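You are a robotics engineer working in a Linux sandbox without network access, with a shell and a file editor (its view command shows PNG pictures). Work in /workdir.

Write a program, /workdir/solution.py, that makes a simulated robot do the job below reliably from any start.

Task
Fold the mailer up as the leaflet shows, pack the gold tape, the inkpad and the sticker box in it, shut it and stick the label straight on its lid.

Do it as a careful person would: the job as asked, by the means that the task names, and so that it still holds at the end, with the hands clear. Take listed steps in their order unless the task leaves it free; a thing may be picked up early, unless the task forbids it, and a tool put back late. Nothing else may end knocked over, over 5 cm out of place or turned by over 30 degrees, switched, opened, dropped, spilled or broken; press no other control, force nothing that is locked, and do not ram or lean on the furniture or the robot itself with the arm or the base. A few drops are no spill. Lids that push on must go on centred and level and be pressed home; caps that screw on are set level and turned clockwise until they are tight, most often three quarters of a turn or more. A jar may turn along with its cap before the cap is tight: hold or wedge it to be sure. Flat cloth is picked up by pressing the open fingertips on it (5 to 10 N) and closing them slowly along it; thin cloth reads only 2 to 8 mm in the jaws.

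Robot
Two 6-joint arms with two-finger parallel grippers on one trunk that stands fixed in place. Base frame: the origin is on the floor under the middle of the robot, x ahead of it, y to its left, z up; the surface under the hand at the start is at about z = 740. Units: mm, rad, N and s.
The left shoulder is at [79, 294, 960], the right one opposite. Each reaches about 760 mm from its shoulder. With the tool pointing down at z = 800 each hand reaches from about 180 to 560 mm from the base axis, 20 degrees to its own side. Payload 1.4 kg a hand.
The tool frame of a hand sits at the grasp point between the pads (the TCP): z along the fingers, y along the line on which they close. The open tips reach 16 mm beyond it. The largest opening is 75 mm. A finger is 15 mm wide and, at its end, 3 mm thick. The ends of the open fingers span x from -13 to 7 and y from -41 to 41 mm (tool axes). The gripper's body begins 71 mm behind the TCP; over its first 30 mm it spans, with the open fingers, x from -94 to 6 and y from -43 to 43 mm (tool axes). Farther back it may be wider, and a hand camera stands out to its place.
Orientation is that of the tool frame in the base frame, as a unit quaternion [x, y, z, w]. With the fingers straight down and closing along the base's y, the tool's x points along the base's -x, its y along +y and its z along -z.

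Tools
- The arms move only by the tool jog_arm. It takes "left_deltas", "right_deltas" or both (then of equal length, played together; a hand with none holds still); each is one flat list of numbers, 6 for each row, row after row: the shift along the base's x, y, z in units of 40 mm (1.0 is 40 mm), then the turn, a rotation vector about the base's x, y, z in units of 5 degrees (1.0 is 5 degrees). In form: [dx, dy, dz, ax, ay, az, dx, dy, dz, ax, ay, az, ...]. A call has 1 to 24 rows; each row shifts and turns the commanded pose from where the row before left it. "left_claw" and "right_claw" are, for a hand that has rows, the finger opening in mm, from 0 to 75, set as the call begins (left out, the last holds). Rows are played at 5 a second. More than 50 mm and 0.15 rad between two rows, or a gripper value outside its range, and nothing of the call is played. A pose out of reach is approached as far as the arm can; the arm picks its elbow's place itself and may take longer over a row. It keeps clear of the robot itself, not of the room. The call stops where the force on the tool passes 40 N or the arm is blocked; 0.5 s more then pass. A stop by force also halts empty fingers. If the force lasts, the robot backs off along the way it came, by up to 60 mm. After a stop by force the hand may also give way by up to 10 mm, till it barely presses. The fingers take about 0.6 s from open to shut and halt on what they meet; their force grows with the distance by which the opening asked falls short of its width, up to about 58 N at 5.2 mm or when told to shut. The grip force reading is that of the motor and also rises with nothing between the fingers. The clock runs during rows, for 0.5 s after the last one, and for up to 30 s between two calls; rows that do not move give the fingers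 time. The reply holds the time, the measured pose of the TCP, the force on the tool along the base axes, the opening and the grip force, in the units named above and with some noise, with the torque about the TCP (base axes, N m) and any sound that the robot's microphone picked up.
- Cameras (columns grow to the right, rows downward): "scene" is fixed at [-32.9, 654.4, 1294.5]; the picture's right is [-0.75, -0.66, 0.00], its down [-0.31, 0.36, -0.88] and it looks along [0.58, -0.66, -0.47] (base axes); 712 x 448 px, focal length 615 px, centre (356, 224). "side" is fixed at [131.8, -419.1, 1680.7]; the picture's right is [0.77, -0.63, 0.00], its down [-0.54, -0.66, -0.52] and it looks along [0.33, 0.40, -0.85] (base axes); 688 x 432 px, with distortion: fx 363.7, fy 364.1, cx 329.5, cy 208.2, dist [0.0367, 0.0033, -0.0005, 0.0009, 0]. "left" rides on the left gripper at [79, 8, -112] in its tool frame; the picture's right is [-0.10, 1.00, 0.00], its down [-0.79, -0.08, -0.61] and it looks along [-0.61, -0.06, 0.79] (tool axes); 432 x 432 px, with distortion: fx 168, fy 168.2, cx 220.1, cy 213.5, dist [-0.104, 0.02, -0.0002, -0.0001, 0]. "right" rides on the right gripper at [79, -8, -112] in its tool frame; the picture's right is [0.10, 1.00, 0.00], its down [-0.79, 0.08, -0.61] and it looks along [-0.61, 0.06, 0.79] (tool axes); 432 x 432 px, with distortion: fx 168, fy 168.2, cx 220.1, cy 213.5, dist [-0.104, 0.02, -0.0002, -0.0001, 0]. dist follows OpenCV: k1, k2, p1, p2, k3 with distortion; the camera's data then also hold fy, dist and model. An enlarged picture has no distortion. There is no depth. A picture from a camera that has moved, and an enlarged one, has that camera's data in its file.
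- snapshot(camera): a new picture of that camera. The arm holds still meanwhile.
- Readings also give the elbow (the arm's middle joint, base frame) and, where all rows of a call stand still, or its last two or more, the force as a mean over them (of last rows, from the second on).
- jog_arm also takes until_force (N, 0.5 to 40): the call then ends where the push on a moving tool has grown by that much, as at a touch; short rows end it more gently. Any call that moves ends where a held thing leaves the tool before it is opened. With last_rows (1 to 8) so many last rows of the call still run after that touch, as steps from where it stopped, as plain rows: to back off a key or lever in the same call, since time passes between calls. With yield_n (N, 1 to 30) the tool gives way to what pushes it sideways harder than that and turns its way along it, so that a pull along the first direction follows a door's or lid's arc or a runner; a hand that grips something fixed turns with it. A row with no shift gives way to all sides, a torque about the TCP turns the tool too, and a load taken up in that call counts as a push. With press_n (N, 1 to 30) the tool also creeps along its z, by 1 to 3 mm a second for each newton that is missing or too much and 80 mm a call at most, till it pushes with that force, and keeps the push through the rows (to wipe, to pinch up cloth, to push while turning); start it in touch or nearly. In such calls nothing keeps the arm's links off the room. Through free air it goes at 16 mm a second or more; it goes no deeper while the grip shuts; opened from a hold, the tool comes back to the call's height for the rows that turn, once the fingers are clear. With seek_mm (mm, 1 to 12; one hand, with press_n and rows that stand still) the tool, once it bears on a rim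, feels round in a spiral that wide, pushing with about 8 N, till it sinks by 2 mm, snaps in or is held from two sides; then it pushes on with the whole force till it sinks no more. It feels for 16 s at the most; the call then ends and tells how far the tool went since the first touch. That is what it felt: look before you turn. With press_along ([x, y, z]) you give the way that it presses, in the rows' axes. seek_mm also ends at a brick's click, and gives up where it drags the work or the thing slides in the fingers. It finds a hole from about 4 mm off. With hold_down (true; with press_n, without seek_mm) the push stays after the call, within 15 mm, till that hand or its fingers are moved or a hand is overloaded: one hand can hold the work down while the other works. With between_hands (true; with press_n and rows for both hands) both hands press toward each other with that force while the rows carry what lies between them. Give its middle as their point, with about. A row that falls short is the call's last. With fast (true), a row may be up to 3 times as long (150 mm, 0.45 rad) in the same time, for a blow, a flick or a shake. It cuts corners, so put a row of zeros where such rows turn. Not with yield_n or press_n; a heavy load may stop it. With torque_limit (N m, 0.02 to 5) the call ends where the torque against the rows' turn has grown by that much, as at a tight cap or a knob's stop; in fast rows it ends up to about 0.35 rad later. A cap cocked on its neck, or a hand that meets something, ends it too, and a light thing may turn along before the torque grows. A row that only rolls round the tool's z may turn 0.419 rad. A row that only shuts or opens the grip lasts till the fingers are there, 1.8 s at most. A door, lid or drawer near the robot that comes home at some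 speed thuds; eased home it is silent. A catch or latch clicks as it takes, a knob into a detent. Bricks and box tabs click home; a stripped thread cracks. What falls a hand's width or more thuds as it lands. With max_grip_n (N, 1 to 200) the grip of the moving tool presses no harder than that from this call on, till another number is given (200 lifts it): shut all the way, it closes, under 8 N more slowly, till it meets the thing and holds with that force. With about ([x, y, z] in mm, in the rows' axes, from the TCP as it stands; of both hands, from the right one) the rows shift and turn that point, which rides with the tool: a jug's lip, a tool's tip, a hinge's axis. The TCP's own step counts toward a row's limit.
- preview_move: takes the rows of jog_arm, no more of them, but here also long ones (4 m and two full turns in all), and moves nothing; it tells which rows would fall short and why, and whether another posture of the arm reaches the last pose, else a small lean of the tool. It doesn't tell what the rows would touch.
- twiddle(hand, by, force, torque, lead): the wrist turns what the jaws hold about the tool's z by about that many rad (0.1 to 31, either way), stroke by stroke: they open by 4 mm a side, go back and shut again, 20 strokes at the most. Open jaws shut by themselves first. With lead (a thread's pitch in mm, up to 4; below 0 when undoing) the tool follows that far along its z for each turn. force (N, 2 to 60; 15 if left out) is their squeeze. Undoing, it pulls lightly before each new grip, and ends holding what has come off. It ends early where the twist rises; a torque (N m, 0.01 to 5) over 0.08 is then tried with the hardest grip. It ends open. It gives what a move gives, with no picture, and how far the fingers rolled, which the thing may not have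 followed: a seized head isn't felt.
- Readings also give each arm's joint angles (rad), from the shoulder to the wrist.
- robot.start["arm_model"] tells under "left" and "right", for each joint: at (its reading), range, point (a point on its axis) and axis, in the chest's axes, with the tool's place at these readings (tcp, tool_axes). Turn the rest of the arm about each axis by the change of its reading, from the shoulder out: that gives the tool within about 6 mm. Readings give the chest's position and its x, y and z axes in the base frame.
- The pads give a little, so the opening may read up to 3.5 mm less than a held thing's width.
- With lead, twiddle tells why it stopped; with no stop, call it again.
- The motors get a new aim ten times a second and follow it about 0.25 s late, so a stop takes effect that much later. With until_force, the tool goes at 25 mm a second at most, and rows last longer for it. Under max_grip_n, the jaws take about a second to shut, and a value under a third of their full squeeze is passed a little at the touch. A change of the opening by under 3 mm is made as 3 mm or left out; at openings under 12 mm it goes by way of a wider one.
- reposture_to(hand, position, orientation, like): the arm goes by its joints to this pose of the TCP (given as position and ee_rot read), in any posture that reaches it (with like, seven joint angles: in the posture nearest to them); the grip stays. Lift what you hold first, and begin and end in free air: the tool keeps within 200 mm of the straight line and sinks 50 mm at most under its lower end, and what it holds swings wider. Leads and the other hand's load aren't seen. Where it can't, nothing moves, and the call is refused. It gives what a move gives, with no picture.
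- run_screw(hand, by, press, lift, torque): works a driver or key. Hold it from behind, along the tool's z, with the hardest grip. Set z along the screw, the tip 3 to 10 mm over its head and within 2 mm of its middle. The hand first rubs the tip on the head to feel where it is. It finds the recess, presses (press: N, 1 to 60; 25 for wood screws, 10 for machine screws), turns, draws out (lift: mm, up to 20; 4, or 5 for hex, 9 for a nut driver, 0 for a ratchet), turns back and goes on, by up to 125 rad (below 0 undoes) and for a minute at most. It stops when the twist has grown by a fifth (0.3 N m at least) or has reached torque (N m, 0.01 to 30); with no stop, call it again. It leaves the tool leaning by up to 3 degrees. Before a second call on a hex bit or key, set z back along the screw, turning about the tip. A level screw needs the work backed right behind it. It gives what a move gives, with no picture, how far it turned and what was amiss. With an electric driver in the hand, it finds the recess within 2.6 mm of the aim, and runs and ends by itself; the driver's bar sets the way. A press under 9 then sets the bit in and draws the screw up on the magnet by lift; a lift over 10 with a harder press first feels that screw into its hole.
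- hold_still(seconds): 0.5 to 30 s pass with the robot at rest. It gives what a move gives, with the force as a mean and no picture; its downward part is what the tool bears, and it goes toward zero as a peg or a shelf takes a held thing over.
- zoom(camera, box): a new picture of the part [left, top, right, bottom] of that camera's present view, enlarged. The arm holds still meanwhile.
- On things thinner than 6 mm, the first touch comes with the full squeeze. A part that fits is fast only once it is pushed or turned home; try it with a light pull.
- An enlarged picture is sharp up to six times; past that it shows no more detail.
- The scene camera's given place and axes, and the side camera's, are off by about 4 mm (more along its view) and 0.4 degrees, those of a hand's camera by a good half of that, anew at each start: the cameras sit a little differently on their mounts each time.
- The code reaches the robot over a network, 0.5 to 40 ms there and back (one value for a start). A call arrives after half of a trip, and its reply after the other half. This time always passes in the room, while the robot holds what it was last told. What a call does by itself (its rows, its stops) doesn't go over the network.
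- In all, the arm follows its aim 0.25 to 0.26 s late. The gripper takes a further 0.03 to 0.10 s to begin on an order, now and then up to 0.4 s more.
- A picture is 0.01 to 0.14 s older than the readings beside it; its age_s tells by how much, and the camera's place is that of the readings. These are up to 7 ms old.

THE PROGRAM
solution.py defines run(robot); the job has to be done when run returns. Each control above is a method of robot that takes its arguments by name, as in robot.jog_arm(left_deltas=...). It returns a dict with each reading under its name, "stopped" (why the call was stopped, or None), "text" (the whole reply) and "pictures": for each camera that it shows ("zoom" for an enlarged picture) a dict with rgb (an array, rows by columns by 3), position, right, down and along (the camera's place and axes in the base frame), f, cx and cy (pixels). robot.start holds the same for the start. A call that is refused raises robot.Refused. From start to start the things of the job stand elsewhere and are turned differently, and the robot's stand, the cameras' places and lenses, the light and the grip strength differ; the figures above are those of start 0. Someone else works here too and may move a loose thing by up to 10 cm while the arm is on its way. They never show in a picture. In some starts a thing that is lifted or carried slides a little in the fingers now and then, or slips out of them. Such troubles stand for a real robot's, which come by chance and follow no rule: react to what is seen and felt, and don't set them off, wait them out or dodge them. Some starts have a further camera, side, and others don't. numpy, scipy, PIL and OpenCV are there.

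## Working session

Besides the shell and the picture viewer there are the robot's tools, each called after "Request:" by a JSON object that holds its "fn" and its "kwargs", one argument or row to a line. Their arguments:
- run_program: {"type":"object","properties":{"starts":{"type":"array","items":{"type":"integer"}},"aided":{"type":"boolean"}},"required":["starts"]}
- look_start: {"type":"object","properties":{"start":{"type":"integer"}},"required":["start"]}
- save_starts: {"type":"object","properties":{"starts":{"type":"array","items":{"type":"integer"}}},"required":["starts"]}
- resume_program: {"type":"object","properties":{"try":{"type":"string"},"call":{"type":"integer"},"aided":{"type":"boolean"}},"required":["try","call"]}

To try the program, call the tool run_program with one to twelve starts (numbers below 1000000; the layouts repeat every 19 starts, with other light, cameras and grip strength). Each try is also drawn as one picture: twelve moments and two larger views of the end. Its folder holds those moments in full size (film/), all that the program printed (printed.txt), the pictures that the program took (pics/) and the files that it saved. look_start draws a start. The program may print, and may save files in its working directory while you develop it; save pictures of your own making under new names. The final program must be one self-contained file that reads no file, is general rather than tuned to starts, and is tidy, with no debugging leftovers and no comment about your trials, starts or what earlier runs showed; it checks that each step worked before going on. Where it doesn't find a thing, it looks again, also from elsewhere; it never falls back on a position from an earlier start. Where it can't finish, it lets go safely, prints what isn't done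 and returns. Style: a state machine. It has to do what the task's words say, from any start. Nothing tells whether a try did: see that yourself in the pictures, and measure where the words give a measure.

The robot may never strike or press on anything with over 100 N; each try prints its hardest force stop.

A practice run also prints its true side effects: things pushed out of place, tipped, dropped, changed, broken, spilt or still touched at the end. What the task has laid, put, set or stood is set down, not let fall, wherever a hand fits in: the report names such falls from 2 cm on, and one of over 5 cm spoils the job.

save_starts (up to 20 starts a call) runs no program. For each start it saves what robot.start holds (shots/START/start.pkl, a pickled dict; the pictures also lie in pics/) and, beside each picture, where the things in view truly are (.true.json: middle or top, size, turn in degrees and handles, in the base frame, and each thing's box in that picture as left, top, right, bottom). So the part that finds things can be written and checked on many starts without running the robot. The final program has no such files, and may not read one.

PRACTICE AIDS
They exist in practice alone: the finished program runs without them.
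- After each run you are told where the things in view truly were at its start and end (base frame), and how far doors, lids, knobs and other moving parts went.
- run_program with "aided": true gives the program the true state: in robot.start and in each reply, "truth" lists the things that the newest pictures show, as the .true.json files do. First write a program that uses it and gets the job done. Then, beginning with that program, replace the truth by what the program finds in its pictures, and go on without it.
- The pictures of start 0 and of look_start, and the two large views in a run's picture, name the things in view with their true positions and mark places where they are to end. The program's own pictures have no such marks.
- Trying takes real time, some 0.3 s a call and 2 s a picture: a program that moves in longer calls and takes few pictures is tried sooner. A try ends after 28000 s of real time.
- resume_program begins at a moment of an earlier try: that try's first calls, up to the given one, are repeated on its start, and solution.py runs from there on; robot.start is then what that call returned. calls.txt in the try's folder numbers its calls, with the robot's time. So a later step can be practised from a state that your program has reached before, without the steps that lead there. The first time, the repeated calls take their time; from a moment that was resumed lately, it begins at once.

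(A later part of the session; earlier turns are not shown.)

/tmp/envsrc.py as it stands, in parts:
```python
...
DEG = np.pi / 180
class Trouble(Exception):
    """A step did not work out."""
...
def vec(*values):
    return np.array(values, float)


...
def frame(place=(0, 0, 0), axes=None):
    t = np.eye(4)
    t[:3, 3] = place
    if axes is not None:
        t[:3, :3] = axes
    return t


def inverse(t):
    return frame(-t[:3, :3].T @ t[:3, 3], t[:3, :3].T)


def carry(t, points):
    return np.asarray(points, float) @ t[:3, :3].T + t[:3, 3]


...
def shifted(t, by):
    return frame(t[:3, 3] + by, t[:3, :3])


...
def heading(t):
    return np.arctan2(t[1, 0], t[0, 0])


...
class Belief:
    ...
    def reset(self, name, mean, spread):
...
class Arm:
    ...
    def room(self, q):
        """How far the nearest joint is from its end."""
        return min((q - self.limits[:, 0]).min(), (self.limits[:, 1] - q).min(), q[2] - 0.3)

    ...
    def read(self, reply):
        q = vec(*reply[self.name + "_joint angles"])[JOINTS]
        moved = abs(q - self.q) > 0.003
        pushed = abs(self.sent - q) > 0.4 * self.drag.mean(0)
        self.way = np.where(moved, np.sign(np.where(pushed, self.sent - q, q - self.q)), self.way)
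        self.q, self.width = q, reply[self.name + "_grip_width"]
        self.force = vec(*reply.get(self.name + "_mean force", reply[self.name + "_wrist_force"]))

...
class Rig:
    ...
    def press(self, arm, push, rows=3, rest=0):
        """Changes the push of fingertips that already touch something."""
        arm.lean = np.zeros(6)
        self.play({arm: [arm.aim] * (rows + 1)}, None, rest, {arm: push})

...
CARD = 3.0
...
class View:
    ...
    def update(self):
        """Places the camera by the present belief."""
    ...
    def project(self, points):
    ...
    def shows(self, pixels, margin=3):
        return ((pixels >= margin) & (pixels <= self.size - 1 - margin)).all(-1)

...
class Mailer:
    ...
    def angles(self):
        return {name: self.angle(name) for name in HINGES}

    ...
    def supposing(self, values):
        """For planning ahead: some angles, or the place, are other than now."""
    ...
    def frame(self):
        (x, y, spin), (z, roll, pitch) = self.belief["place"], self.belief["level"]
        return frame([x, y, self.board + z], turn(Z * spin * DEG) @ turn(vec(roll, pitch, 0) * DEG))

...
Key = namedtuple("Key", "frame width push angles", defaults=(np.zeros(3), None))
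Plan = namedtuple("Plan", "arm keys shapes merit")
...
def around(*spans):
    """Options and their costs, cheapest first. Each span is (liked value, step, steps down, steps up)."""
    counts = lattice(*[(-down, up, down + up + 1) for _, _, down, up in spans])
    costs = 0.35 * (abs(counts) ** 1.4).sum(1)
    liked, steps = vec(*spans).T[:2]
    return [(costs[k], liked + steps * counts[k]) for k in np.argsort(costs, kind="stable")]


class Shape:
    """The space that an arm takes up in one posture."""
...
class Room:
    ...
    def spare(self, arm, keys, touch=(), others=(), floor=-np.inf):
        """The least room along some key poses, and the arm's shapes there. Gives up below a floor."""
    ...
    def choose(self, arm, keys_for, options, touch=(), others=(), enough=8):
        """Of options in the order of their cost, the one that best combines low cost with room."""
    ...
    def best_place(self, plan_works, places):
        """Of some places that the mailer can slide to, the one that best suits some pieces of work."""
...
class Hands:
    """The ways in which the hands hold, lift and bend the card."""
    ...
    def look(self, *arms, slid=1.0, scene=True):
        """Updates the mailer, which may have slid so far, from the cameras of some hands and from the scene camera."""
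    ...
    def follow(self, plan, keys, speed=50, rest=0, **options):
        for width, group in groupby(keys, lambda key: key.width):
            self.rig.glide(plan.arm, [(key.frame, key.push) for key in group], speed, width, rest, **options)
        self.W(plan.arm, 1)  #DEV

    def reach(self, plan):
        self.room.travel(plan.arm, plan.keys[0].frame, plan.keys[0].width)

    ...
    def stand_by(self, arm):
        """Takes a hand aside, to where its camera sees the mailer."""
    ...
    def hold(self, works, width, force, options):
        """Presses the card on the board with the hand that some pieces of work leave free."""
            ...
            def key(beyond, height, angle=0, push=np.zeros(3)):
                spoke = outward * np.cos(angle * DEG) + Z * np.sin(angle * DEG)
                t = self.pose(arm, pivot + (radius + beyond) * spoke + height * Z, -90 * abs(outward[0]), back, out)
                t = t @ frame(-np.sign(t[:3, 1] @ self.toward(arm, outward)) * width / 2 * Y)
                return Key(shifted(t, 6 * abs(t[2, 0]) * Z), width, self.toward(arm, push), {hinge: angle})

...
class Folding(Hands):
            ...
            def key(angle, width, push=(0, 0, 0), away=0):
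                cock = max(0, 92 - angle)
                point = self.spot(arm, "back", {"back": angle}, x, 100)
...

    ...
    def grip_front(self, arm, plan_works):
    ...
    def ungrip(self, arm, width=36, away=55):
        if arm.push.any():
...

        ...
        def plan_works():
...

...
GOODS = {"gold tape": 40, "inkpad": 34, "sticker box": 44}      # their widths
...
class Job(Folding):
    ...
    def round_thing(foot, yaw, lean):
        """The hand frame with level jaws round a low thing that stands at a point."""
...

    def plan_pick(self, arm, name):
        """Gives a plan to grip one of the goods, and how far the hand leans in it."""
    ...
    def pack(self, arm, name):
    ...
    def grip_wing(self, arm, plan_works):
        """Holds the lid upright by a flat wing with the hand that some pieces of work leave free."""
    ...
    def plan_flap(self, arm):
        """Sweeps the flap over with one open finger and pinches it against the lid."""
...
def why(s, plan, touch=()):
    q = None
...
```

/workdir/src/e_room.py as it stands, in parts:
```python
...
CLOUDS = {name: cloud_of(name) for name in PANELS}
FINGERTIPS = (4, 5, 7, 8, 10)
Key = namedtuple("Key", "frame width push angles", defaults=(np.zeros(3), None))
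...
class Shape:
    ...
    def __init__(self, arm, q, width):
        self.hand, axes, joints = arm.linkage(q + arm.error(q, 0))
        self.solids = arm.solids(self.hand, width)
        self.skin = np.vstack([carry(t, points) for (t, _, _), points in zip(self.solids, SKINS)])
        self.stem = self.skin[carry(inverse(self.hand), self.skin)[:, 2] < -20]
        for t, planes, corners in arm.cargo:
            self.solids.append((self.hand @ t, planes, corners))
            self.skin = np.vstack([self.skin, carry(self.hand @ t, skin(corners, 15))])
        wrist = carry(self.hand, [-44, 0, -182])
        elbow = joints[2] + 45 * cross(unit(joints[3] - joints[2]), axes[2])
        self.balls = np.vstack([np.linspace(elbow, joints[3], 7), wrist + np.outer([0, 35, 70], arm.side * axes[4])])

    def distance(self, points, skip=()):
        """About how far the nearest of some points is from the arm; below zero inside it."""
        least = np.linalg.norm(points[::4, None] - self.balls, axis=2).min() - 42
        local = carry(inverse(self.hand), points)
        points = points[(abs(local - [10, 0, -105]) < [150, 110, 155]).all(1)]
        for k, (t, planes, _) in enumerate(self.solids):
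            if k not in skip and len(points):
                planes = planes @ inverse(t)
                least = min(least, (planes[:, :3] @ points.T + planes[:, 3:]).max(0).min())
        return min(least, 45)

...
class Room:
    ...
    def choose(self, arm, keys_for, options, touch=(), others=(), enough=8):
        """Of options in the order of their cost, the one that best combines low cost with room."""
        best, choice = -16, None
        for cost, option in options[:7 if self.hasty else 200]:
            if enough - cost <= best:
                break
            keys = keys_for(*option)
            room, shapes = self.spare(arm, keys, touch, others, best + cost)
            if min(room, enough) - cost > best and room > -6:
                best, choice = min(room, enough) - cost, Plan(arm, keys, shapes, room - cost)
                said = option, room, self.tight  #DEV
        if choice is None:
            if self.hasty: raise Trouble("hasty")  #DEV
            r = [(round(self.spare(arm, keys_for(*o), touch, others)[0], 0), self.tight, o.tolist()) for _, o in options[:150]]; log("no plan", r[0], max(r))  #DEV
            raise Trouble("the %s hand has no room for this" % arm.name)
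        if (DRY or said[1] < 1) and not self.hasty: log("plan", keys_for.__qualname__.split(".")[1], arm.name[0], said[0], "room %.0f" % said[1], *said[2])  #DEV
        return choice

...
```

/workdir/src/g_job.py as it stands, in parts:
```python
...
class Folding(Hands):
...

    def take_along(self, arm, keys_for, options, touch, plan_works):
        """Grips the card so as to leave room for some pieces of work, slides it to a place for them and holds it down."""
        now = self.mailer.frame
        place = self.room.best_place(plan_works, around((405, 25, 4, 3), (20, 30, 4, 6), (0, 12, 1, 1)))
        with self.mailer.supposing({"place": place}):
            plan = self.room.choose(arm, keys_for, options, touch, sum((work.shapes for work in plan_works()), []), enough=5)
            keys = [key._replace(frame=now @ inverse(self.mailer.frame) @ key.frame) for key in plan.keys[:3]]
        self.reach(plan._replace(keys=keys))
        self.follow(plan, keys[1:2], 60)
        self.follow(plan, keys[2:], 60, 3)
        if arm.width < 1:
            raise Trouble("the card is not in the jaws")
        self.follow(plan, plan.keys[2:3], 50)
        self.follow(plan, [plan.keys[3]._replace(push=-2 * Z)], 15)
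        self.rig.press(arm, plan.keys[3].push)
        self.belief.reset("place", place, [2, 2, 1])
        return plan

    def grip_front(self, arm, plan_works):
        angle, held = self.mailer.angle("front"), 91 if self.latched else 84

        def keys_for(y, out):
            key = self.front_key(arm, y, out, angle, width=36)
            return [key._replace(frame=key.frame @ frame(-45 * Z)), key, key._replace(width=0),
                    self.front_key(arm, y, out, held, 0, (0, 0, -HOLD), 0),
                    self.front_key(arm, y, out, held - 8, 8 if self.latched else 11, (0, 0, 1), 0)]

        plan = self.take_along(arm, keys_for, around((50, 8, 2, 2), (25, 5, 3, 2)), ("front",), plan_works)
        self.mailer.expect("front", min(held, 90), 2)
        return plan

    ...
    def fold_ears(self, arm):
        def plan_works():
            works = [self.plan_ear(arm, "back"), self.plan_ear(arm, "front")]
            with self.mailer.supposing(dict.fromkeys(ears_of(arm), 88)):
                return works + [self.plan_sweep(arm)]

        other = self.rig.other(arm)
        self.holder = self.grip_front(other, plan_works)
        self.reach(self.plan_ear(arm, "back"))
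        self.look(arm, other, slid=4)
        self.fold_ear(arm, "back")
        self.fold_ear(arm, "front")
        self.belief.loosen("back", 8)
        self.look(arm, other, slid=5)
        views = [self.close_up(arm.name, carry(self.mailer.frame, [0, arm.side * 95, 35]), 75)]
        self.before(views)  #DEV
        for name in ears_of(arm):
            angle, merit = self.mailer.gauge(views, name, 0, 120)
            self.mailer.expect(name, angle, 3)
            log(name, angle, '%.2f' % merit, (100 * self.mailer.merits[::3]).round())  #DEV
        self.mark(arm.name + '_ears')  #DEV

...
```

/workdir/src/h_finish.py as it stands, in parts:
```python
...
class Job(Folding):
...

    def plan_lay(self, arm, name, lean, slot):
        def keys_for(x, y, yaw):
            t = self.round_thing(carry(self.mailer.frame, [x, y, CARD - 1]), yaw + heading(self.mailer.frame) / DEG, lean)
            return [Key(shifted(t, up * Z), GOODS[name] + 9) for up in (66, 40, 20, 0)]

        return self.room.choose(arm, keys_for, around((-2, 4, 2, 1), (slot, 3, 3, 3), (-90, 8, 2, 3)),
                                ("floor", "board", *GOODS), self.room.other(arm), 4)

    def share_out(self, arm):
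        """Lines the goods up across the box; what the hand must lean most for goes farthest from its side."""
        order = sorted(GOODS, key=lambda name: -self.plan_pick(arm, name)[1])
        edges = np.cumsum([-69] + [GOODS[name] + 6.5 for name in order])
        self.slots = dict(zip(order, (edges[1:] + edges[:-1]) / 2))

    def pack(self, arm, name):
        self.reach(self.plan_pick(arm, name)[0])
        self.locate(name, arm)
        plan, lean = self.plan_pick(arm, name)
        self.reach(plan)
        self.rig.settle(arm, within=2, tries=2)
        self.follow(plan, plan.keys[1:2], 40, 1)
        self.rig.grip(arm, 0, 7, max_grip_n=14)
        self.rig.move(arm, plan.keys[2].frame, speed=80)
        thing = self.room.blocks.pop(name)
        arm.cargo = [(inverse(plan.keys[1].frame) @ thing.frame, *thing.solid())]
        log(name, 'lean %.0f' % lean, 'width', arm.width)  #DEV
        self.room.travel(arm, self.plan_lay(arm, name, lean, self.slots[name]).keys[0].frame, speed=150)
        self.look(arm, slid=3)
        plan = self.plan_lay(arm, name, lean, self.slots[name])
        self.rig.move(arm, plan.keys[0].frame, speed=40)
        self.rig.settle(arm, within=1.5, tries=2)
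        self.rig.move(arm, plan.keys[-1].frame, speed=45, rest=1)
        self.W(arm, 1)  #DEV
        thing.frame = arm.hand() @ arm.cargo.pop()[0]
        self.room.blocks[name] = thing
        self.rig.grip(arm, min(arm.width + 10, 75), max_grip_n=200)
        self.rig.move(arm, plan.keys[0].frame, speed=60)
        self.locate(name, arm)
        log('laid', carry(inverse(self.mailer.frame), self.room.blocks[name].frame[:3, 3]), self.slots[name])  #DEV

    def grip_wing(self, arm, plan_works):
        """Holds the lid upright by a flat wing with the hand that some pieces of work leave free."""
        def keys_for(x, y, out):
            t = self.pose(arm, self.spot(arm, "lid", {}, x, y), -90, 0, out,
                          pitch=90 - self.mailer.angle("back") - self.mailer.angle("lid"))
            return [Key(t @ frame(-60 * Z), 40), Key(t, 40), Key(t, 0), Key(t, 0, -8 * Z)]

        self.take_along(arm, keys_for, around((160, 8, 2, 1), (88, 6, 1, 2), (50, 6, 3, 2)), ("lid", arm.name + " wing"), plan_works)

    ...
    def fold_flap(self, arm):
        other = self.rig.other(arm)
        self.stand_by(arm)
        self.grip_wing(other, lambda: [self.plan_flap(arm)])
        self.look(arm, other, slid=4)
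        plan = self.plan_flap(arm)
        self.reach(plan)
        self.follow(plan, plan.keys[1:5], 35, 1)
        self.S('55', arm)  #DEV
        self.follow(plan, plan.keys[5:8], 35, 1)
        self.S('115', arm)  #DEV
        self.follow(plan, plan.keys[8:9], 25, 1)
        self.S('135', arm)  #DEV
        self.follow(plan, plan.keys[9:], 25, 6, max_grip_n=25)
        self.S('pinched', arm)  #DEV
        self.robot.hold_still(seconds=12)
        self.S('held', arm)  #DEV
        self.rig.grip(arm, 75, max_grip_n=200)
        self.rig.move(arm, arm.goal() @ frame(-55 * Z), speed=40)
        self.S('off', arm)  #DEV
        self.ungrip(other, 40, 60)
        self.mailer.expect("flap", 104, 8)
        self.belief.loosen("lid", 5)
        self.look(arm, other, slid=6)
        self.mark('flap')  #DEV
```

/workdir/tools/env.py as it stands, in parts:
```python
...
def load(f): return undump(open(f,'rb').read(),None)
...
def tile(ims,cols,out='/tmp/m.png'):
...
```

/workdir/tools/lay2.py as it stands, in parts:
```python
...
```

```bash
cd /workdir && cat exp/common.py exp/e1.py exp/e2.py src/dev.py tools/build.py tools/dry.py tools/env.py tools/stance.py tools/last.sh tools/pics.sh
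```

```text
class Lab(Job if 'Job' in globals() else Hands):
    def truth(s):
        T, A = truth_of(s.robot.truth); m = T.get('mailer')
        return A, m and vec(*m['centre'], wrapped(m['yaw'] + 90, 360), m['tilt'])
    def S(s, tag, arm=None, sync=False, p=(0, 0, 40), rad=200):
        if arm and not isinstance(arm, str): s.view(arm.name)
        else:
            cam = arm or ('side' if 'side' in s.fixed else 'scene'); v = s.fixed[cam]; P = carry(s.mailer.frame, p); u = v.project(P); h = v.focal[0] * rad / np.linalg.norm(P - v.eye)
            s.view(cam, np.r_[np.maximum(u - [h, h * .63], 0), np.minimum(u + [h, h * .63], v.size)])
        A, m = s.truth()
        log('#%d' % s.robot.n, tag, s.brief(A), m)
        if sync:
            for n, a in A.items(): s.mailer.expect(n, a, .5)
            if m is not None: s.belief.reset('place', m[[0, 1, 3]], .5)
        return A
    LOUD = 0
    def before(s, views):
        keep = [v.rgb for v in views]
        for v in views: v.rgb = v.rgb.astype('u1')
        dump((views, s.mailer, s.robot.truths[-len(views):]), f'v{s.robot.n}.pkl')
        for v, k in zip(views, keep): v.rgb = k
    def report(s, views, seen):
        s.robot.truth = sum(s.robot.truths[-len(views):], [])
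        A, m = s.truth()
        log('#%d' % s.robot.n, 'saw', '%.2f' % seen, s.brief(A), ' '.join(f'{SHORT[n]}={a:.0f}({s.mailer.angle(n):.0f})' for n, a in A.items() if abs(s.mailer.angle(n) - a) > 3.5), *(['at', s.belief['place']] if m is None else ['at', m[[0, 1, 3]], 'err', s.belief['place'] - m[[0, 1, 3]]]))
    def brief(s, A):
        old = s.__dict__.setdefault('told', {}); new = {n: a for n, a in A.items() if abs(a - old.get(n, 0)) > 2}; old.update(new)
        return ' '.join(f'{SHORT[n]}={a:.0f}' for n, a in new.items())
    def W(s, a, level=0):
        M = inverse(s.mailer.frame)
        if level <= s.LOUD: log('    ', a.name[0], (M @ a.hand())[:3, 3].round(), 'miss', (M[:3, :3] @ (a.hand()[:3, 3] - a.goal()[:3, 3])).round(), 'F', a.force.round(), 'w', a.width)
    def locate(s, name, arm=None):
        for c in ([arm.name] if arm else []) + ['left', 'scene']:
            if name in s.room.blocks: s.close_up(c, s.room.blocks[name].frame[:3, 3], 110)
            else: s.view(c)
            t = truth_of(s.robot.truth)[0].get(name)
            if t: s.room.blocks[name] = Block(frame(t['centre'], turn(Z * t['yaw'] * DEG)), t['size'], 2); return True
    def mark(s, name):
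        dump((s, s.robot.n), f'ck_{name}.pkl'); print('CHECKPOINT', name, s.robot.n, 't', s.robot.t)
    def setup(s):
        rig = s.rig
        for v in s.fixed.values(): v.rgb = None
        T, _ = truth_of(s.robot.truth); _, m = s.truth()
        s.belief.reset('place', m[[0, 1, 3]], .3)
        fr = lambda t: frame(t['centre'], turn(Z * (t['yaw'] + 90) * DEG))
        b = fr(T['blue project board']) if 'blue project board' in T else s.mailer.frame @ frame([73, 0, -6])
        s.room.blocks.update(board=Block(b, (370, 800, 12), 3), table=Block(b @ frame([150, 0, -26]), (700, 1600, 40), 3), leaflet=Block(b @ frame([300, 0, 120]), (100, 800, 260), 5),
                             feeder=Block(fr(T['label']) @ frame([55, 0, -38]), (118, 120, 75), 6), label=Block(fr(T['label']), (56, 85, 2), 6))
        s.room.blocks.update({n: Block(fr(T[n]), T[n]['size'], 3) for n in ('gold tape', 'inkpad', 'sticker box') if n in T})
        for k, (x, y, z, yaw, back, out) in enumerate([(-40, 120, 90, -25, 0, 0), (20, 110, 90, -60, 0, 20), (-60, 120, 70, 10, 15, 15)]):
            rig.move_both({a: [s.pose(a, vec(x, y, z), yaw, back, out)] for a in rig.arms}, rest=3, speed=200)
            for a in rig.arms:
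                rig.learn_drag(a)
                if k < 1: s.view(a.name, [95, 110, 345, 300]).find_fingers()
            s.look(*rig.arms, slid=0.01, scene=k == 2)
        s.latched, s.packed = [], []
        s.mark('cal')


def run(robot):
    tap = Tap(robot)
    if RESUME:
        lab, tap.n = undump(zlib.decompress(base64.b64decode(RESUME)), tap)
        for o, d in ((lab.rig, dict(clicks=0)),):
            for k, v in d.items(): o.__dict__.setdefault(k, v)
        for c in ('left', 'right'):
            if c not in lab.fixed: lab.fixed[c] = lab.view(c); lab.fixed[c].rgb = None
        lab.__dict__.setdefault('latched', [a.name for a in lab.rig.arms if lab.mailer.angle(a.name + ' inner') > 60])
        lab.room.hasty = False
        for a in lab.rig.arms: a.__dict__.setdefault('cargo', [])
        lab.__dict__.setdefault('packed', [])
    else:
        lab = Lab(tap); lab.setup()
    try:
        experiment(lab, lab.rig, lab.left, lab.right)
    except Exception:
        print(traceback.format_exc().split("\n")[-2][:300], [(f.name, f.lineno) for f in traceback.extract_tb(__import__("sys").exc_info()[2])][1:])


def why(s, plan, touch=()):
    q = None
    for k in plan.keys:
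        q = plan.arm.solve(k.frame, q); S = Shape(plan.arm, q, k.width)
        d = sorted((round(S.distance(p, [j for j in range(10) if j != i])), SHORT[n], i) for n, p in s.room.card(k.angles).items() for i in range(10) if not (n in touch and i in FINGERTIPS))
        log(vec(*(k.angles or {}).values()).round(), carry(inverse(s.mailer.frame), k.frame[:3, 3]).round(), d[:3])
def experiment(s, rig, L, R):
    s.raise_front(L); s.raise_front2(L); s.robot.hold_still(seconds=4); s.release_front(L, 70); s.look(L, slid=3)
    s.set_front(L); s.set_back(L)
    for a in (L, R):
        s.fold_ears(a); s.roll(a)
def experiment(s, rig, L, R):
    for n in GOODS: s.locate(n)
    s.share_out(L)
    for n in GOODS: s.pack(L, n)
    for n in GOODS: s.room.blocks.pop(n)
    s.mark('packed'); s.LOUD=1
    s.fold_flap(L)


# ================================================================ DEV ONLY
import pickle, base64, zlib, time, traceback, json
np.set_printoptions(precision=1, suppress=True, linewidth=220)
TN = {"front": "front wall", "back": "back wall", "lid": "lid", "flap": "tuck flap"}
for _s in ("left ", "right "):
    TN.update({_s + "front ear": _s + "front ear", _s + "back ear": _s + "back ear", _s + "wing": _s + "lid wing",
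               _s + "outer": _s + "outer wall", _s + "top": _s + "wall top", _s + "inner": _s + "inner wall"})
SHORT = {n: (''.join(w[0] for w in n.split()).upper() if ' ' in n else n) for n in HINGES}


class Tap:
    """Counts calls, keeps the last truth, prints unusual replies."""
    def __init__(self, robot, n=0):
        self._r, self.n, self.start, self.Refused = robot, n, robot.start, robot.Refused
        self.truth = robot.start.get('truth') or []
        self.t = 0; self.truths = []
    def __getattr__(self, name):
        if name.startswith('__'): raise AttributeError(name)
        def call(**kw):
            r = getattr(self._r, name)(**kw)
            self.n += 1
            if r.get('truth'): self.truth = r['truth']
            if name in ('zoom', 'snapshot'): self.truths.append(r.get('truth') or [])
            self.t = r.get('time', self.t)
            if name not in ('zoom', 'snapshot', 'preview_move'):
                self.last = r
                for line in r['text'].split('\n'):
                    if not line.startswith(('time', 'left_', 'right_', 'chest', 'left joints allow', 'right joints allow')):
                        print('   !', self.n, line[:300])
            return r
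        return call


def truth_of(tr):
    T = {t['name']: t for t in tr}
    return T, {n: T['mailer ' + TN[n]]['now'] for n in TN if 'mailer ' + TN[n] in T}


def overlay(view, mailer, name, scale=2):
    im = cv2.resize(view.rgb.astype('u1')[:, :, ::-1], None, fx=scale, fy=scale, interpolation=cv2.INTER_CUBIC)
    if hasattr(view, 'marks'):
        for p, o, f in zip(*view.marks):
            cv2.circle(im, tuple(np.round((p + .5) * scale - .5).astype(int).tolist()), 1, (0, 255, 0) if f and abs(o) < 1 else (0, 0, 255), -1)
    cv2.imwrite(name, im)


class _P(pickle.Pickler):
    def persistent_id(self, o):
        if isinstance(o, Tap): return 'tap'
        if isinstance(o, type) and globals().get(o.__name__) is o and o.__module__ == Tap.__module__: return 'cls:' + o.__name__


def dump(obj, name):
    with open(name, 'wb') as f: _P(f).dump(obj)


def undump(data, tap):
    import io
    u = pickle.Unpickler(io.BytesIO(data)); u.persistent_load = lambda p: tap if p == 'tap' else globals()[p[4:]]
    return u.load()


def log(*a):
    print(*[np.array2string(x, precision=1, separator=',').replace(' ', '').replace('.,', ',').replace('.]', ']') if isinstance(x, np.ndarray) else x for x in a])
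DRY = False
#!/usr/bin/env python3
"""build.py exp/file.py [checkpoint.pkl]  -> solution.py for an experiment"""
import sys,glob,base64,zlib
src=''.join(open(f).read() for f in sorted(glob.glob('/workdir/src/[a-z]_*.py')))+open('/workdir/src/dev.py').read()+open('/workdir/exp/common.py').read()+'\n\n'+open('/workdir/exp/prim.py').read()+'\n\n'+open(sys.argv[1]).read()
res=base64.b64encode(zlib.compress(open(sys.argv[2],'rb').read())).decode() if len(sys.argv)>2 else ''
open('/workdir/solution.py','w').write(src+f'\nRESUME = {res!r}\n')
compile(src,'solution.py','exec')
#!/usr/bin/env python3
"""kinematic dry run of solution.py: dry.py LAYOUT [x y]  (uses the checkpoint built in, if any)"""
import sys,pickle,glob,json,os,time,numpy as np
G={'__name__':'sol'};exec(compile(open('/workdir/solution.py').read(),'solution.py','exec'),G)
s=int(sys.argv[1])%19;st=pickle.load(open(f'/workdir/shots/{s}/start.pkl','rb'))
T={}
for f in glob.glob(f'/workdir/shots/{s}/pics/*.true.json'):
    d=json.load(open(f))
    for t in (d if isinstance(d,list) else d['things']): T[t['name']]=t
if len(sys.argv)>2: T['mailer']['centre'][:2]=map(float,sys.argv[2:4]);T['mailer']['yaw']=-90
st['truth']=[t for n,t in T.items() if not n.startswith('mailer ')]
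class Fake:
    start=st;Refused=RuntimeError
    def snapshot(s,camera,box=None): return {'pictures':{camera:st['pictures'][camera]}}
    zoom=snapshot
    def hold_still(s,seconds): tm[0]+=seconds; return {"text":"time"}
tm=[0]
def send(self,orders,claws=None,**o):
    self.clicks+=1;tm[0]+=max(map(len,orders.values()))*.2+.5
    for a,r in orders.items():
        S=G['Shape'];o=self.other(a);O=[S(o,o.sent,o.claw),S(o,o.aim,o.claw)]
        d=np.array([[min(x.distance(y.skin),y.distance(x.skin)) for y in O] for x in [S(a,q,a.claw) for q in r[::2]]])
        if d.min()<int(os.environ.get('NEAR',14)): print('    near other',a.name,d.min(0).round(),'row',d.min(1).argmin()*2,'of',len(r))
        a.sent=r[-1];a.q=a.aim.copy();a.force=np.zeros(3)
        if claws and a in claws:a.claw=claws[a];a.width=max(a.claw,2)
G['Rig'].hear=lambda s,r:r;G['Rig'].send=send;G['Mailer'].match=lambda *a,**k:(99,100);G['dump']=lambda *a:0
G['Mailer'].merits=np.zeros(3);G['Mailer'].gauge=lambda s,v,h,a,b:(88,1);G['Mailer'].track=lambda *a,**k:1
for n in('report','before','W','S','mark'): setattr(G['Lab'],n,lambda *a,**k:{})
G['View'].find_fingers=lambda s:True;G['DRY']=True
os.chdir('/tmp');t0=time.time()
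G['run'](Fake());print('dry done',round(tm[0]),'s; cpu',round(time.time()-t0))
import glob,sys
_src=''.join(open(f).read() for f in sorted(glob.glob('/workdir/src/[a-z]_*.py')))+open('/workdir/src/dev.py').read()+open('/workdir/exp/common.py').read()
open('/tmp/envsrc.py','w').write(_src)
exec(compile(_src,'/tmp/envsrc.py','exec'),globals())
def load(f): return undump(open(f,'rb').read(),None)
def lastrun(): return sorted(glob.glob('/workdir/runs/*/'))[-1]
def tile(ims,cols,out='/tmp/m.png'):
    H=max(i.shape[0] for i in ims);W=max(i.shape[1] for i in ims);M=np.zeros((H*((len(ims)+cols-1)//cols),W*cols,3),'u1')
    for k,i in enumerate(ims):M[k//cols*H:k//cols*H+i.shape[0],k%cols*W:k%cols*W+i.shape[1]]=i
    cv2.imwrite(out,M)
exec(open('/workdir/tools/env.py').read())
def tune(s,arm,hinge,spot,o,n=100,places=((400,0,0),(370,40,0),(440,-30,0)),touch=(),holder=None,want=30,seed=0):
    s.room.choose=lambda arm,kf,o,*a,**k: Plan(arm,kf(0,0,0),0,0)
    def ev(o,fl,say=False):
        out=[]
        for pl in places:
            s.belief.reset('place',pl,.1)
            p=s.plan_bend(arm,hinge,spot,55,o);lev=[55/np.linalg.norm(k.push) for k in p.keys[2:]];pen=.6*max(0,want-min(lev))+.02*abs(np.diff(o,axis=0)).sum()
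            H=[]
            if holder:
                a=s.rig.other(arm);q=a.solve(holder(a));H=[Shape(a,q,3)] if q is not None else []
            r=s.room.spare(arm,p.keys,(hinge,*touch),H,fl+pen)[0]
            out.append((round(min(r,12)-pen,1),round(r),s.room.tight,np.round(lev).astype(int).tolist()) if r>-1e9 else (-99,0,s.room.tight))
            if out[-1][0]<=fl:break
        return min(out)
    rng=np.random.default_rng(seed);o=vec(*o);b=ev(o,-99);print(o.tolist(),b)
    for i in range(n):
        c=(o+rng.normal(size=o.shape)*[10,4,4]*(rng.random((len(o),1))<.5)*(1 if b[0]>-50 else 2.5)).round();v=ev(c,b[0])
        if v[0]>b[0]:o,b=c,v
    print('  ->',o.tolist(),b)
#!/bin/bash
# print the newest run's output
D=$(ls -d /workdir/runs/*/ | sort | tail -1); echo $D; grep -v '^[ .-]*$' $D/printed.txt | cut -c1-${1:-230}
#!/bin/bash
# pics.sh cols width [first] [count]: montage of the newest run's program pictures -> /tmp/m.png
D=${RUN:-$(ls -d /workdir/runs/*/ | sort | tail -1)}
/workdir/tools/mont.py /tmp/m.png $1 $2 $(ls $D/pics/*.png | grep -v /000_ | grep -E "${PAT:-.}" | tail -n +${3:-1} | head -${4:-100})
```

```bash
cd /workdir && cat > /tmp/a.py <<'E'
exec(open('/workdir/tools/env.py').read())
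s=load('/workdir/runs/067_start3/ck_right_rolled.pkl')[0]
s.__class__=Lab
L=s.left
for a in s.rig.arms: a.__dict__.setdefault('cargo',[])
print({k:round(v) for k,v in s.mailer.angles().items()}, s.belief['place'])
print({k:b.frame[:3,3].round() for k,b in s.room.blocks.items()})
for lean in (0,18,30,40):
  for slot in (-45,0,45):
    t = s.round_thing(carry(s.mailer.frame, [-2, slot, CARD - 1]), -90 + heading(s.mailer.frame) / DEG, lean)
    try: print(lean,slot,end=' '); why(s,Plan(L,[Key(t,53)],0,0),('floor',))
    except Exception as e: print(e)
E
python3 /tmp/a.py; python3 tools/lay2.py
```

```text
{'floor': 0, 'front': 89, 'back': 87, 'lid': 4, 'flap': 0, 'left front ear': 82, 'left back ear': 92, 'left wing': 0, 'left outer': 91, 'left top': 78, 'left inner': 94, 'right front ear': 91, 'right back ear': 93, 'right wing': 0, 'right outer': 88, 'right top': 85, 'right inner': 92} [394.5  76.4  -6.5]
{'trunk': array([-60.,   0., 435.]), 'left shoulder': array([ 60., 300., 919.]), 'right shoulder': array([  60., -300.,  919.]), 'board': array([484.,  24., 746.]), 'table': array([634.,  27., 720.]), 'leaflet': array([784.,  29., 866.]), 'feeder': array([ 575., -265.,  789.]), 'label': array([ 520., -266.,  827.])}
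0 -45 [] [-2,-42,5] [(-6, 'RI', 5), (-6, 'RT', 5), (-5, 'RI', 8)]
0 0 [] [-2,3,5] [(-33, 'flap', 0), (-33, 'flap', 1), (-33, 'flap', 2)]
0 45 [] [-2,48,5] [(-33, 'flap', 0), (-33, 'flap', 1), (-33, 'flap', 2)]
18 -45 [] [-2,-43,7] [(-29, 'flap', 0), (-29, 'flap', 1), (-29, 'flap', 2)]
18 0 [] [-2,2,7] [(-31, 'flap', 0), (-31, 'flap', 1), (-31, 'flap', 2)]
18 45 [] [-2,47,7] [(-30, 'flap', 0), (-30, 'flap', 1), (-30, 'flap', 2)]
30 -45 [] [-2,-44,8] [(-31, 'flap', 0), (-31, 'flap', 1), (-31, 'flap', 2)]
30 0 [] [-2,1,8] [(-30, 'flap', 0), (-30, 'flap', 1), (-30, 'flap', 2)]
30 45 [] [-2,46,8] [(-21, 'flap', 0), (-21, 'flap', 1), (-21, 'flap', 2)]
40 -45 [] [-2,-44,9] [(-33, 'flap', 0), (-33, 'flap', 1), (-33, 'flap', 2)]
40 0 [] [-2,1,9] [(-31, 'flap', 0), (-31, 'flap', 1), (-31, 'flap', 2)]
40 45 [] [-2,46,9] [(-5, 'LI', 6), (-5, 'LI', 9), (-5, 'LT', 6)]
0 B [516, 10] 1 M -43,-60 5 T 112,364 I 158,226 S 158,156 L 30,-289 0 []
1 B [0, 0] 0 M 554,4 155 T 442,327 I 641,362 S 535,409 L 552,-266 4 []
2 B [0, 0] 0 M 472,7 -149 T 533,352 I 352,238 S 523,244 L 426,-300 -1 ['label feeder', 'letter b peg', 'letter o peg', 'letter e peg', 'letter v peg', 'letter m peg', 'letter peg holder', 'letter c peg']
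3 B [484, 24] 1 M -73,0 0 T 33,343 I 155,272 S 74,155 L 30,-290 0 []
4 B [335, -25] 1 M -73,0 0 T 184,214 I 92,329 S 150,312 L 30,-289 0 []
5 B [0, 0] 0 M 455,77 1 T 689,394 I 517,363 S 715,229 L 563,-212 1 []
6 B [0, 0] 0 M 429,58 0 T 530,298 I 439,300 S 507,403 L 531,-233 0 []
7 B [434, -60] -2 M -62,-47 -11 T 88,238 I 153,331 S 45,381 L 31,-289 0 []
8 B [388, 129] 0 M -73,-1 0 T 152,347 I 24,365 S 154,182 L 32,-290 0 ['label feeder']
9 B [336, 11] -2 M 16,-72 84 T 169,178 I -90,286 S 169,290 L 29,-290 0 []
10 B [386, 51] -2 M 21,55 -92 T -29,248 I 177,328 S 115,380 L 31,-290 0 []
11 B [396, -8] 3 M -73,0 0 T -42,359 I 178,261 S 103,365 L 32,-289 0 []
12 B [355, 77] -3 M -57,6 13 T 148,367 I 48,280 S -22,286 L 31,-289 0 []
13 B [543, 30] 1 M -73,0 0 T 191,125 I 42,289 S -32,330 L 29,-290 0 []
14 B [0, 0] 0 M 430,93 1 T 555,457 I 437,343 S 598,255 L 539,-195 1 []
15 B [391, 71] 0 M -73,1 0 T 80,223 I 5,219 S 156,335 L 30,-290 0 []
16 B [0, 0] 0 M 422,24 -1 T 677,126 I 628,344 S 613,201 L 519,-269 -1 []
17 B [0, 0] 0 M 526,42 118 T 524,313 I 445,374 S 674,437 L 559,-169 2 ['letter b peg', 'letter o peg', 'letter m peg', 'letter e peg', 'label feeder', 'letter v peg']
18 B [0, 0] 0 M 431,55 -14 T 674,172 I 563,386 S 668,253 L 524,-233 0 []
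```

```bash
cd /workdir && cat > /tmp/a.py <<'E'
exec(open('/workdir/tools/env.py').read())
import glob
ims=[]
fs=sorted(glob.glob('/workdir/runs/067_start3/v*.pkl'))+sorted(glob.glob('/workdir/runs/057_start16/v*.pkl'))+sorted(glob.glob('/workdir/runs/061_start3/v*.pkl'))
for f in fs:
    views,m,_=load(f)
    for v in views:
        if v.camera!='scene': continue
        v.update()
        for arm,(q,way,w) in v.postures.items():
            arm.__dict__.setdefault('cargo',[])
            S=Shape(arm,q,w); c=v.project(S.balls[-2])
            if not v.shows(c,70): continue
            im=v.rgb.astype('u1')[:,:,::-1].copy()
            for b in S.balls[-4:]:
                cv2.circle(im,tuple(v.project(b).round().astype(int).tolist()),int(42*v.focal[0]/np.linalg.norm(b-v.eye)),(0,255,0),1)
            r=int(120*v.focal[0]/np.linalg.norm(b-v.eye))
            ims.append(cv2.resize(cv2.getRectSubPix(im,(2*r,2*r),tuple(c.tolist())),(300,300),interpolation=cv2.INTER_CUBIC))
print(len(ims)); tile(ims[:8],4)
E
python3 /tmp/a.py
```

```text
Traceback (most recent call last):
  File "/tmp/a.py", line 9, in <module>
    v.update()
    ~~~~~~~~^^
  File "/tmp/envsrc.py", line 605, in update
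    carrier = carrier @ nudge(self.belief[self.camera + " shake"])
                              ~~~~~~~~~~~^^^^^^^^^^^^^^^^^^^^^^^^
  File "/tmp/envsrc.py", line 121, in __getitem__
    return self.mean[self.blocks[name]]
                     ~~~~~~~~~~~^^^^^^
KeyError: 'scene shake'
```

View /tmp/m.png

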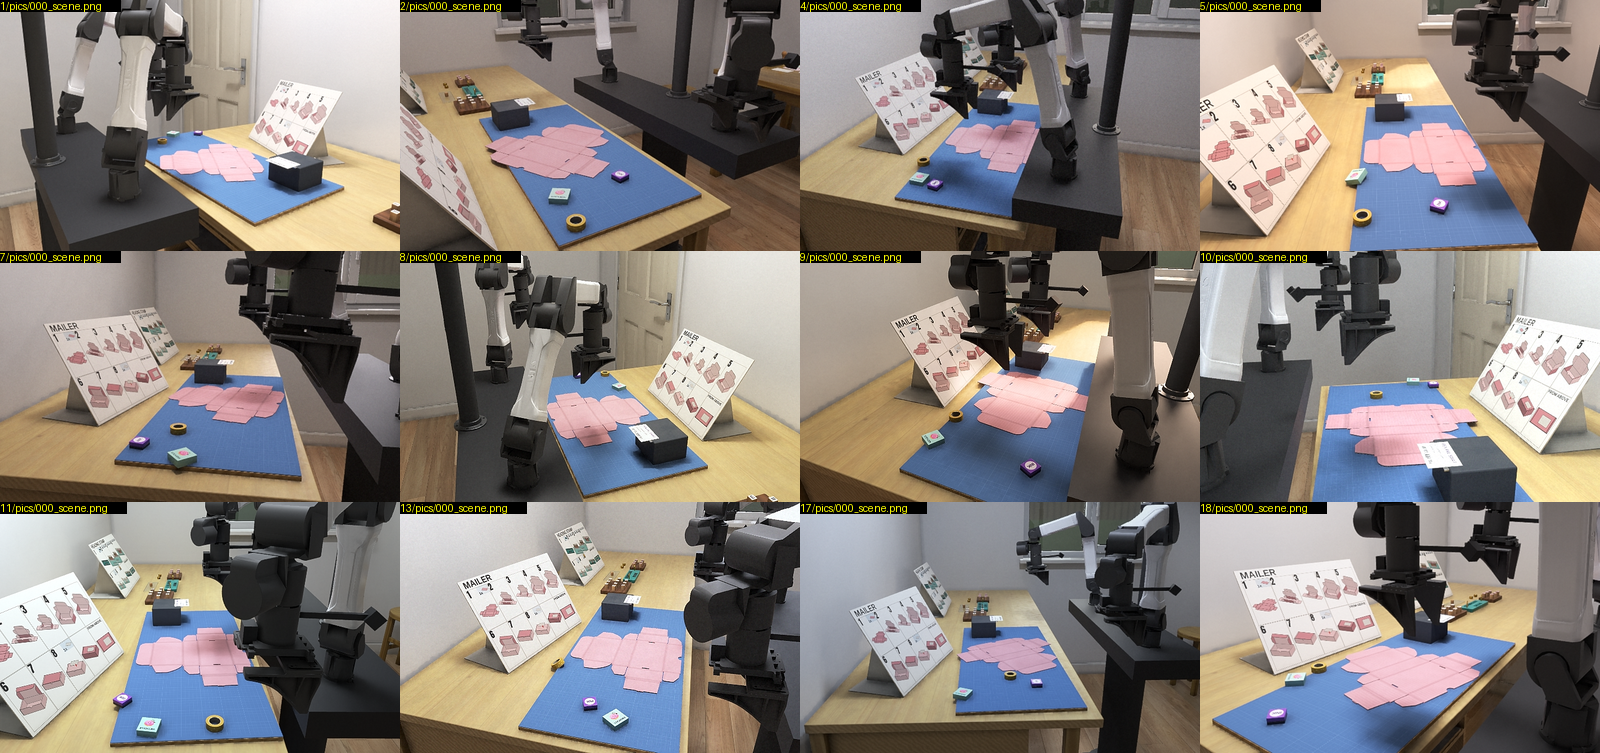

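```bash
cd /workdir && cat > /tmp/a.py <<'E'
exec(open('/workdir/tools/env.py').read())
ims=[]
for n in (5,10,9,2,17,4):
    st=pickle.load(open(f'/workdir/shots/{n}/start.pkl','rb'))
    class R: start=st
    s=Hands(R); v=s.fixed['scene']
    for arm in s.rig.arms:
        S=Shape(arm,arm.q,75); c=v.project(S.balls[-3])
        if not v.shows(c,30) or len(ims)>7: continue
        r=int(150*v.focal[0]/np.linalg.norm(S.balls[-3]-v.eye)); k=360/(2*r)
        im=cv2.resize(cv2.getRectSubPix((255*(v.rgb/255)**.6).astype('u1')[:,:,::-1].copy(),(2*r,2*r),tuple(c.tolist())),(360,360),interpolation=cv2.INTER_CUBIC)
        for b in S.balls[-4:]:
            cv2.circle(im,tuple(((v.project(b)-c)*k+180).round().astype(int).tolist()),int(k*42*v.focal[0]/np.linalg.norm(b-v.eye)),(0,255,0),1)
        ims.append(im)
tile(ims[:8],4)
E
python3 /tmp/a.py
```

```text
(no output)
```

View /tmp/m.png

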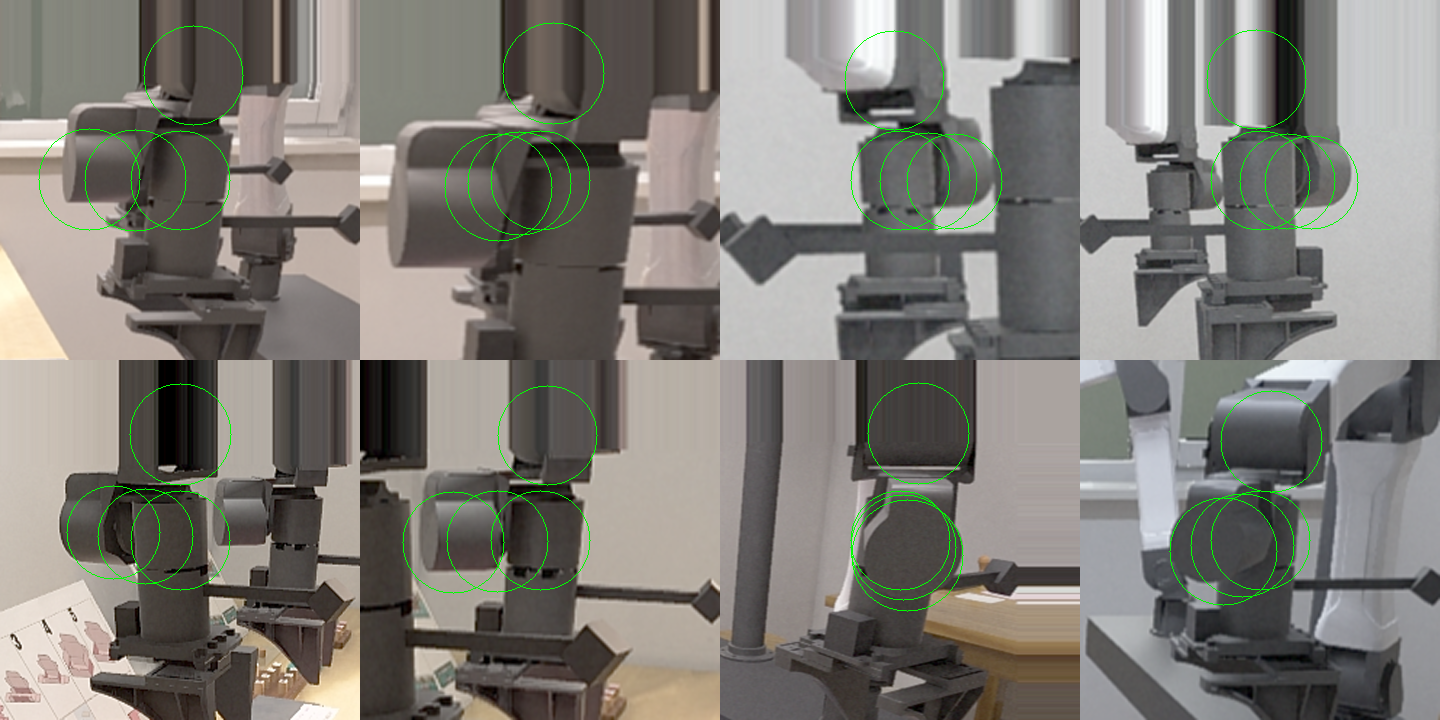

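```bash
cd /workdir && python3 - <<'E'
import re
def sub(f,a,b,n=1):
    t=open(f).read(); assert t.count(a)>=1,(f,a); open(f,'w').write(t.replace(a,b) if n==0 else t.replace(a,b,n))
open('tools/ed.py','w').write('''def sub(f,a,b):
    f='/workdir/'+f if '/' in f else __import__('glob').glob('/workdir/src/'+f+'_*.py')[0]
    t=open(f).read(); assert t.count(a)==1,(f,t.count(a),a); open(f,'w').write(t.replace(a,b))
def put(f,name,text):
    """replace the method or function `name` (with decorators) by text"""
    import ast
    f='/workdir/'+f if '/' in f else __import__('glob').glob('/workdir/src/'+f+'_*.py')[0]
    t=open(f).read(); n=[n for n in ast.walk(ast.parse(t)) if isinstance(n,(ast.FunctionDef,ast.ClassDef)) and n.name==name]; assert len(n)==1,(name,len(n)); n=n[0]
    L=t.split('\\n'); a=min([n.lineno]+[d.lineno for d in n.decorator_list])-1
    L[a:n.end_lineno+(0 if text else 1)]=text.strip('\\n').split('\\n') if text else []
    open(f,'w').write('\\n'.join(L))
''')
exec(open('tools/ed.py').read())
sub('e','wrist = carry(self.hand, [-44, 0, -182])','wrist = carry(self.hand, [-44, 0, -188])')
sub('e','np.outer([0, 35, 70], arm.side','np.outer([0, 35, 66], arm.side')
sub('e','least = np.linalg.norm(points[::4, None] - self.balls, axis=2).min() - 42','least = (np.linalg.norm(points[::4, None] - self.balls, axis=2) - BALL_RADII).min()')
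sub('e','FINGERTIPS = (4','BALL_RADII = vec(*[42] * 7, *[37] * 3)          # along the forearm and the wrist motor\nFINGERTIPS = (4')
put('g','take_along','''
    def place_for(self, plan_works, yaw=0):
        """A place of the mailer that suits some pieces of work, and the space that they take up there."""
        place = self.room.best_place(plan_works, around((405, 25, 4, 3), (20, 30, 4, 6), (yaw, 12, 1, 1)))
        with self.mailer.supposing({"place": place}):
            return place, sum((work.shapes for work in plan_works()), [])

    def take_along(self, arm, keys_for, options, touch, place, others):
        """Grips the card, slides it to a place and holds it down there, clear of some other shapes."""
        now = self.mailer.frame
        options = [(cost, option) for cost, option in options if self.room.spare(arm, keys_for(*option)[:2], touch)[0] > 1]
        with self.mailer.supposing({"place": place}):
            plan = self.room.choose(arm, keys_for, options, touch, others, enough=5)
            keys = [key._replace(frame=now @ inverse(self.mailer.frame) @ key.frame) for key in plan.keys[:3]]
        self.reach(plan._replace(keys=keys))
        self.follow(plan, keys[1:2], 60)
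        self.follow(plan, keys[2:], 60, 3)
        if arm.width < 1:
            raise Trouble("the card is not in the jaws")
        self.follow(plan, plan.keys[2:3], 50)
        self.follow(plan, [plan.keys[3]._replace(push=-2 * Z)], 15)
        self.rig.press(arm, plan.keys[3].push)
        self.belief.reset("place", place, [2, 2, 1])
        return plan
''')
sub('g','def grip_front(self, arm, plan_works):','def grip_front(self, arm, place, others=()):')
sub('g','("front",), plan_works)','("front",), place, others)')
sub('g','self.grip_front(other, plan_works)','self.grip_front(other, *self.place_for(plan_works))')
sub('h','def grip_wing(self, arm, plan_works):','def grip_wing(self, arm, place, others):')
sub('h','" wing"), plan_works)','" wing"), place, others)')
sub('h','self.grip_wing(other, lambda: [self.plan_flap(arm)])','self.grip_wing(other, *self.place_for(lambda: [self.plan_flap(arm)]))')
put('h','plan_lay','''
    def plan_lay(self, arm, name, lean):
        """Lowers one of the goods into its slot. The hand may lean a little less than when it took hold."""
        def keys_for(x, y, yaw, tip):
            foot = carry(self.mailer.frame, [x, y, CARD - 1 + GOODS[name] / 2 * np.sin(tip * DEG)])
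            t = self.round_thing(foot, yaw + heading(self.mailer.frame) / DEG, lean - tip)
            return [Key(shifted(t, up * Z), GOODS[name] + 8) for up in (66, 30, 0)]

        options = around((-3, 3, 1, 1), (self.slots[name], 4, 2, 1), (-90, 8, 1, 1), (np.clip(lean - 30, 0, 8), 4, 0, 2))
        return self.room.choose(arm, keys_for, options, ("floor", "board", *GOODS), enough=3)
''')
put('h','share_out','''
    def share_out(self, arm):
        """Lines the goods up across the box and turns that end on to the arm, whose wrist then passes the lid."""
        leans = {name: self.plan_pick(arm, name)[1] for name in GOODS}
        order = sorted(GOODS, key=leans.get, reverse=True)
        edges = np.cumsum([-74] + [GOODS[name] + 8 for name in order])
        self.slots = dict(zip(order, (edges[1:] + edges[:-1]) / 2))
        other = self.rig.other(arm)
        self.grip_front(other, self.place_for(lambda: [self.plan_lay(arm, *entry) for entry in leans.items()], 40)[0])
        self.ungrip(other)
        self.stand_by(other)
        self.look(other, slid=5)
''')
sub('h','self.plan_lay(arm, name, lean, self.slots[name]).keys','self.plan_lay(arm, name, lean).keys')
sub('h','plan = self.plan_lay(arm, name, lean, self.slots[name])','plan = self.plan_lay(arm, name, lean)')
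sub('exp/e2.py','for n in GOODS: s.pack(L, n)','for n in s.slots: s.pack(L, n)')
E
tools/build.py exp/e2.py runs/067_start3/ck_right_rolled.pkl && tools/dry.py 3
```

```text
plan plan_pick l (np.float64(-8.000000000000007), 18, 68) room 11 gold tape 1
plan plan_pick l (np.float64(29.000000000000007), 24, 62) room 12 table 1
plan plan_pick l (np.float64(-91.0), 18, 72) room 12 table 1
place [405,20,40] 5.1
plan plan_lay l [-3,-8,-90,0] room 7 card 0
plan plan_lay l [-3,-53,-90,0] room 7 card 2
plan plan_lay l [-3,42,-90,0] room 5 card 0
plan grip_front r [50,25] room 16 card 3
plan stand_by r [-130,200,110,-25] room 24 joints 0
plan plan_pick l (np.float64(29.000000000000007), 24, 62) room 12 table 1
plan plan_pick l (np.float64(29.000000000000007), 24, 62) room 12 table 1
inkpad lean 24 width 2
plan plan_lay l [-3,-53,-90,0] room 7 card 2
plan plan_lay l [-3,-53,-90,0] room 7 card 2
laid [355.5,65.9,9.2] -53.0
plan plan_pick l (np.float64(-8.000000000000007), 18, 68) room 11 gold tape 1
plan plan_pick l (np.float64(-8.000000000000007), 18, 68) room 11 gold tape 1
gold tape lean 18 width 2
plan plan_lay l [-3,-8,-90,0] room 6 card 2
plan plan_lay l [-3,-8,-90,0] room 6 card 2
laid [305.6,197.8,8.8] -8.0
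plan plan_pick l (np.float64(-1.0000000000000053), 18, 72) room 12 table 1
plan plan_pick l (np.float64(-1.0000000000000053), 18, 72) room 12 table 1
sticker box lean 18 width 2
plan plan_lay l [-3,42,-90,0] room 5 card 2
plan plan_lay l [-3,42,-90,0] room 5 card 2
laid [219.1,26.3,8.9] 42.0
plan stand_by l [-50,200,140,-25] room 33 other arm 0
place [405,20,0] 6.0
plan plan_flap l [35,25,0] room 14 work 9
IndexError: list index out of range [('experiment', 2003), ('fold_flap', 1816), ('grip_wing', 1790), ('take_along', 1517), ('choose', 1072)]
dry done 109 s; cpu 6
```

```bash
cd /workdir && sed -i 's/log("no plan", r\[0\], max(r))/log("no plan", r[:1], max(r, default=0))/' src/e_room.py && sed -i 's/arm.name\[0\], said\[0\], "room/arm.name[0], vec(*said[0]), "room/' src/e_room.py && sed -i 's/fold_flap(L)/fold_flap(R)/' exp/e2.py && tools/build.py exp/e2.py runs/067_start3/ck_right_rolled.pkl && tools/dry.py 3 | tail -8
```

```text
plan plan_lay l [-3,42,-90,0] room 5 card 2
laid [219.1,26.3,8.9] 42.0
plan stand_by r [-130,200,110,-25] room 24 joints 0
place [405,-10,0] 5.7
plan plan_flap r [35,25,4] room 9 joints 0
plan grip_wing l [160,88,50] room 14 card 2
plan plan_flap r [35,25,4] room 9 joints 0
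dry done 153 s; cpu 6
```

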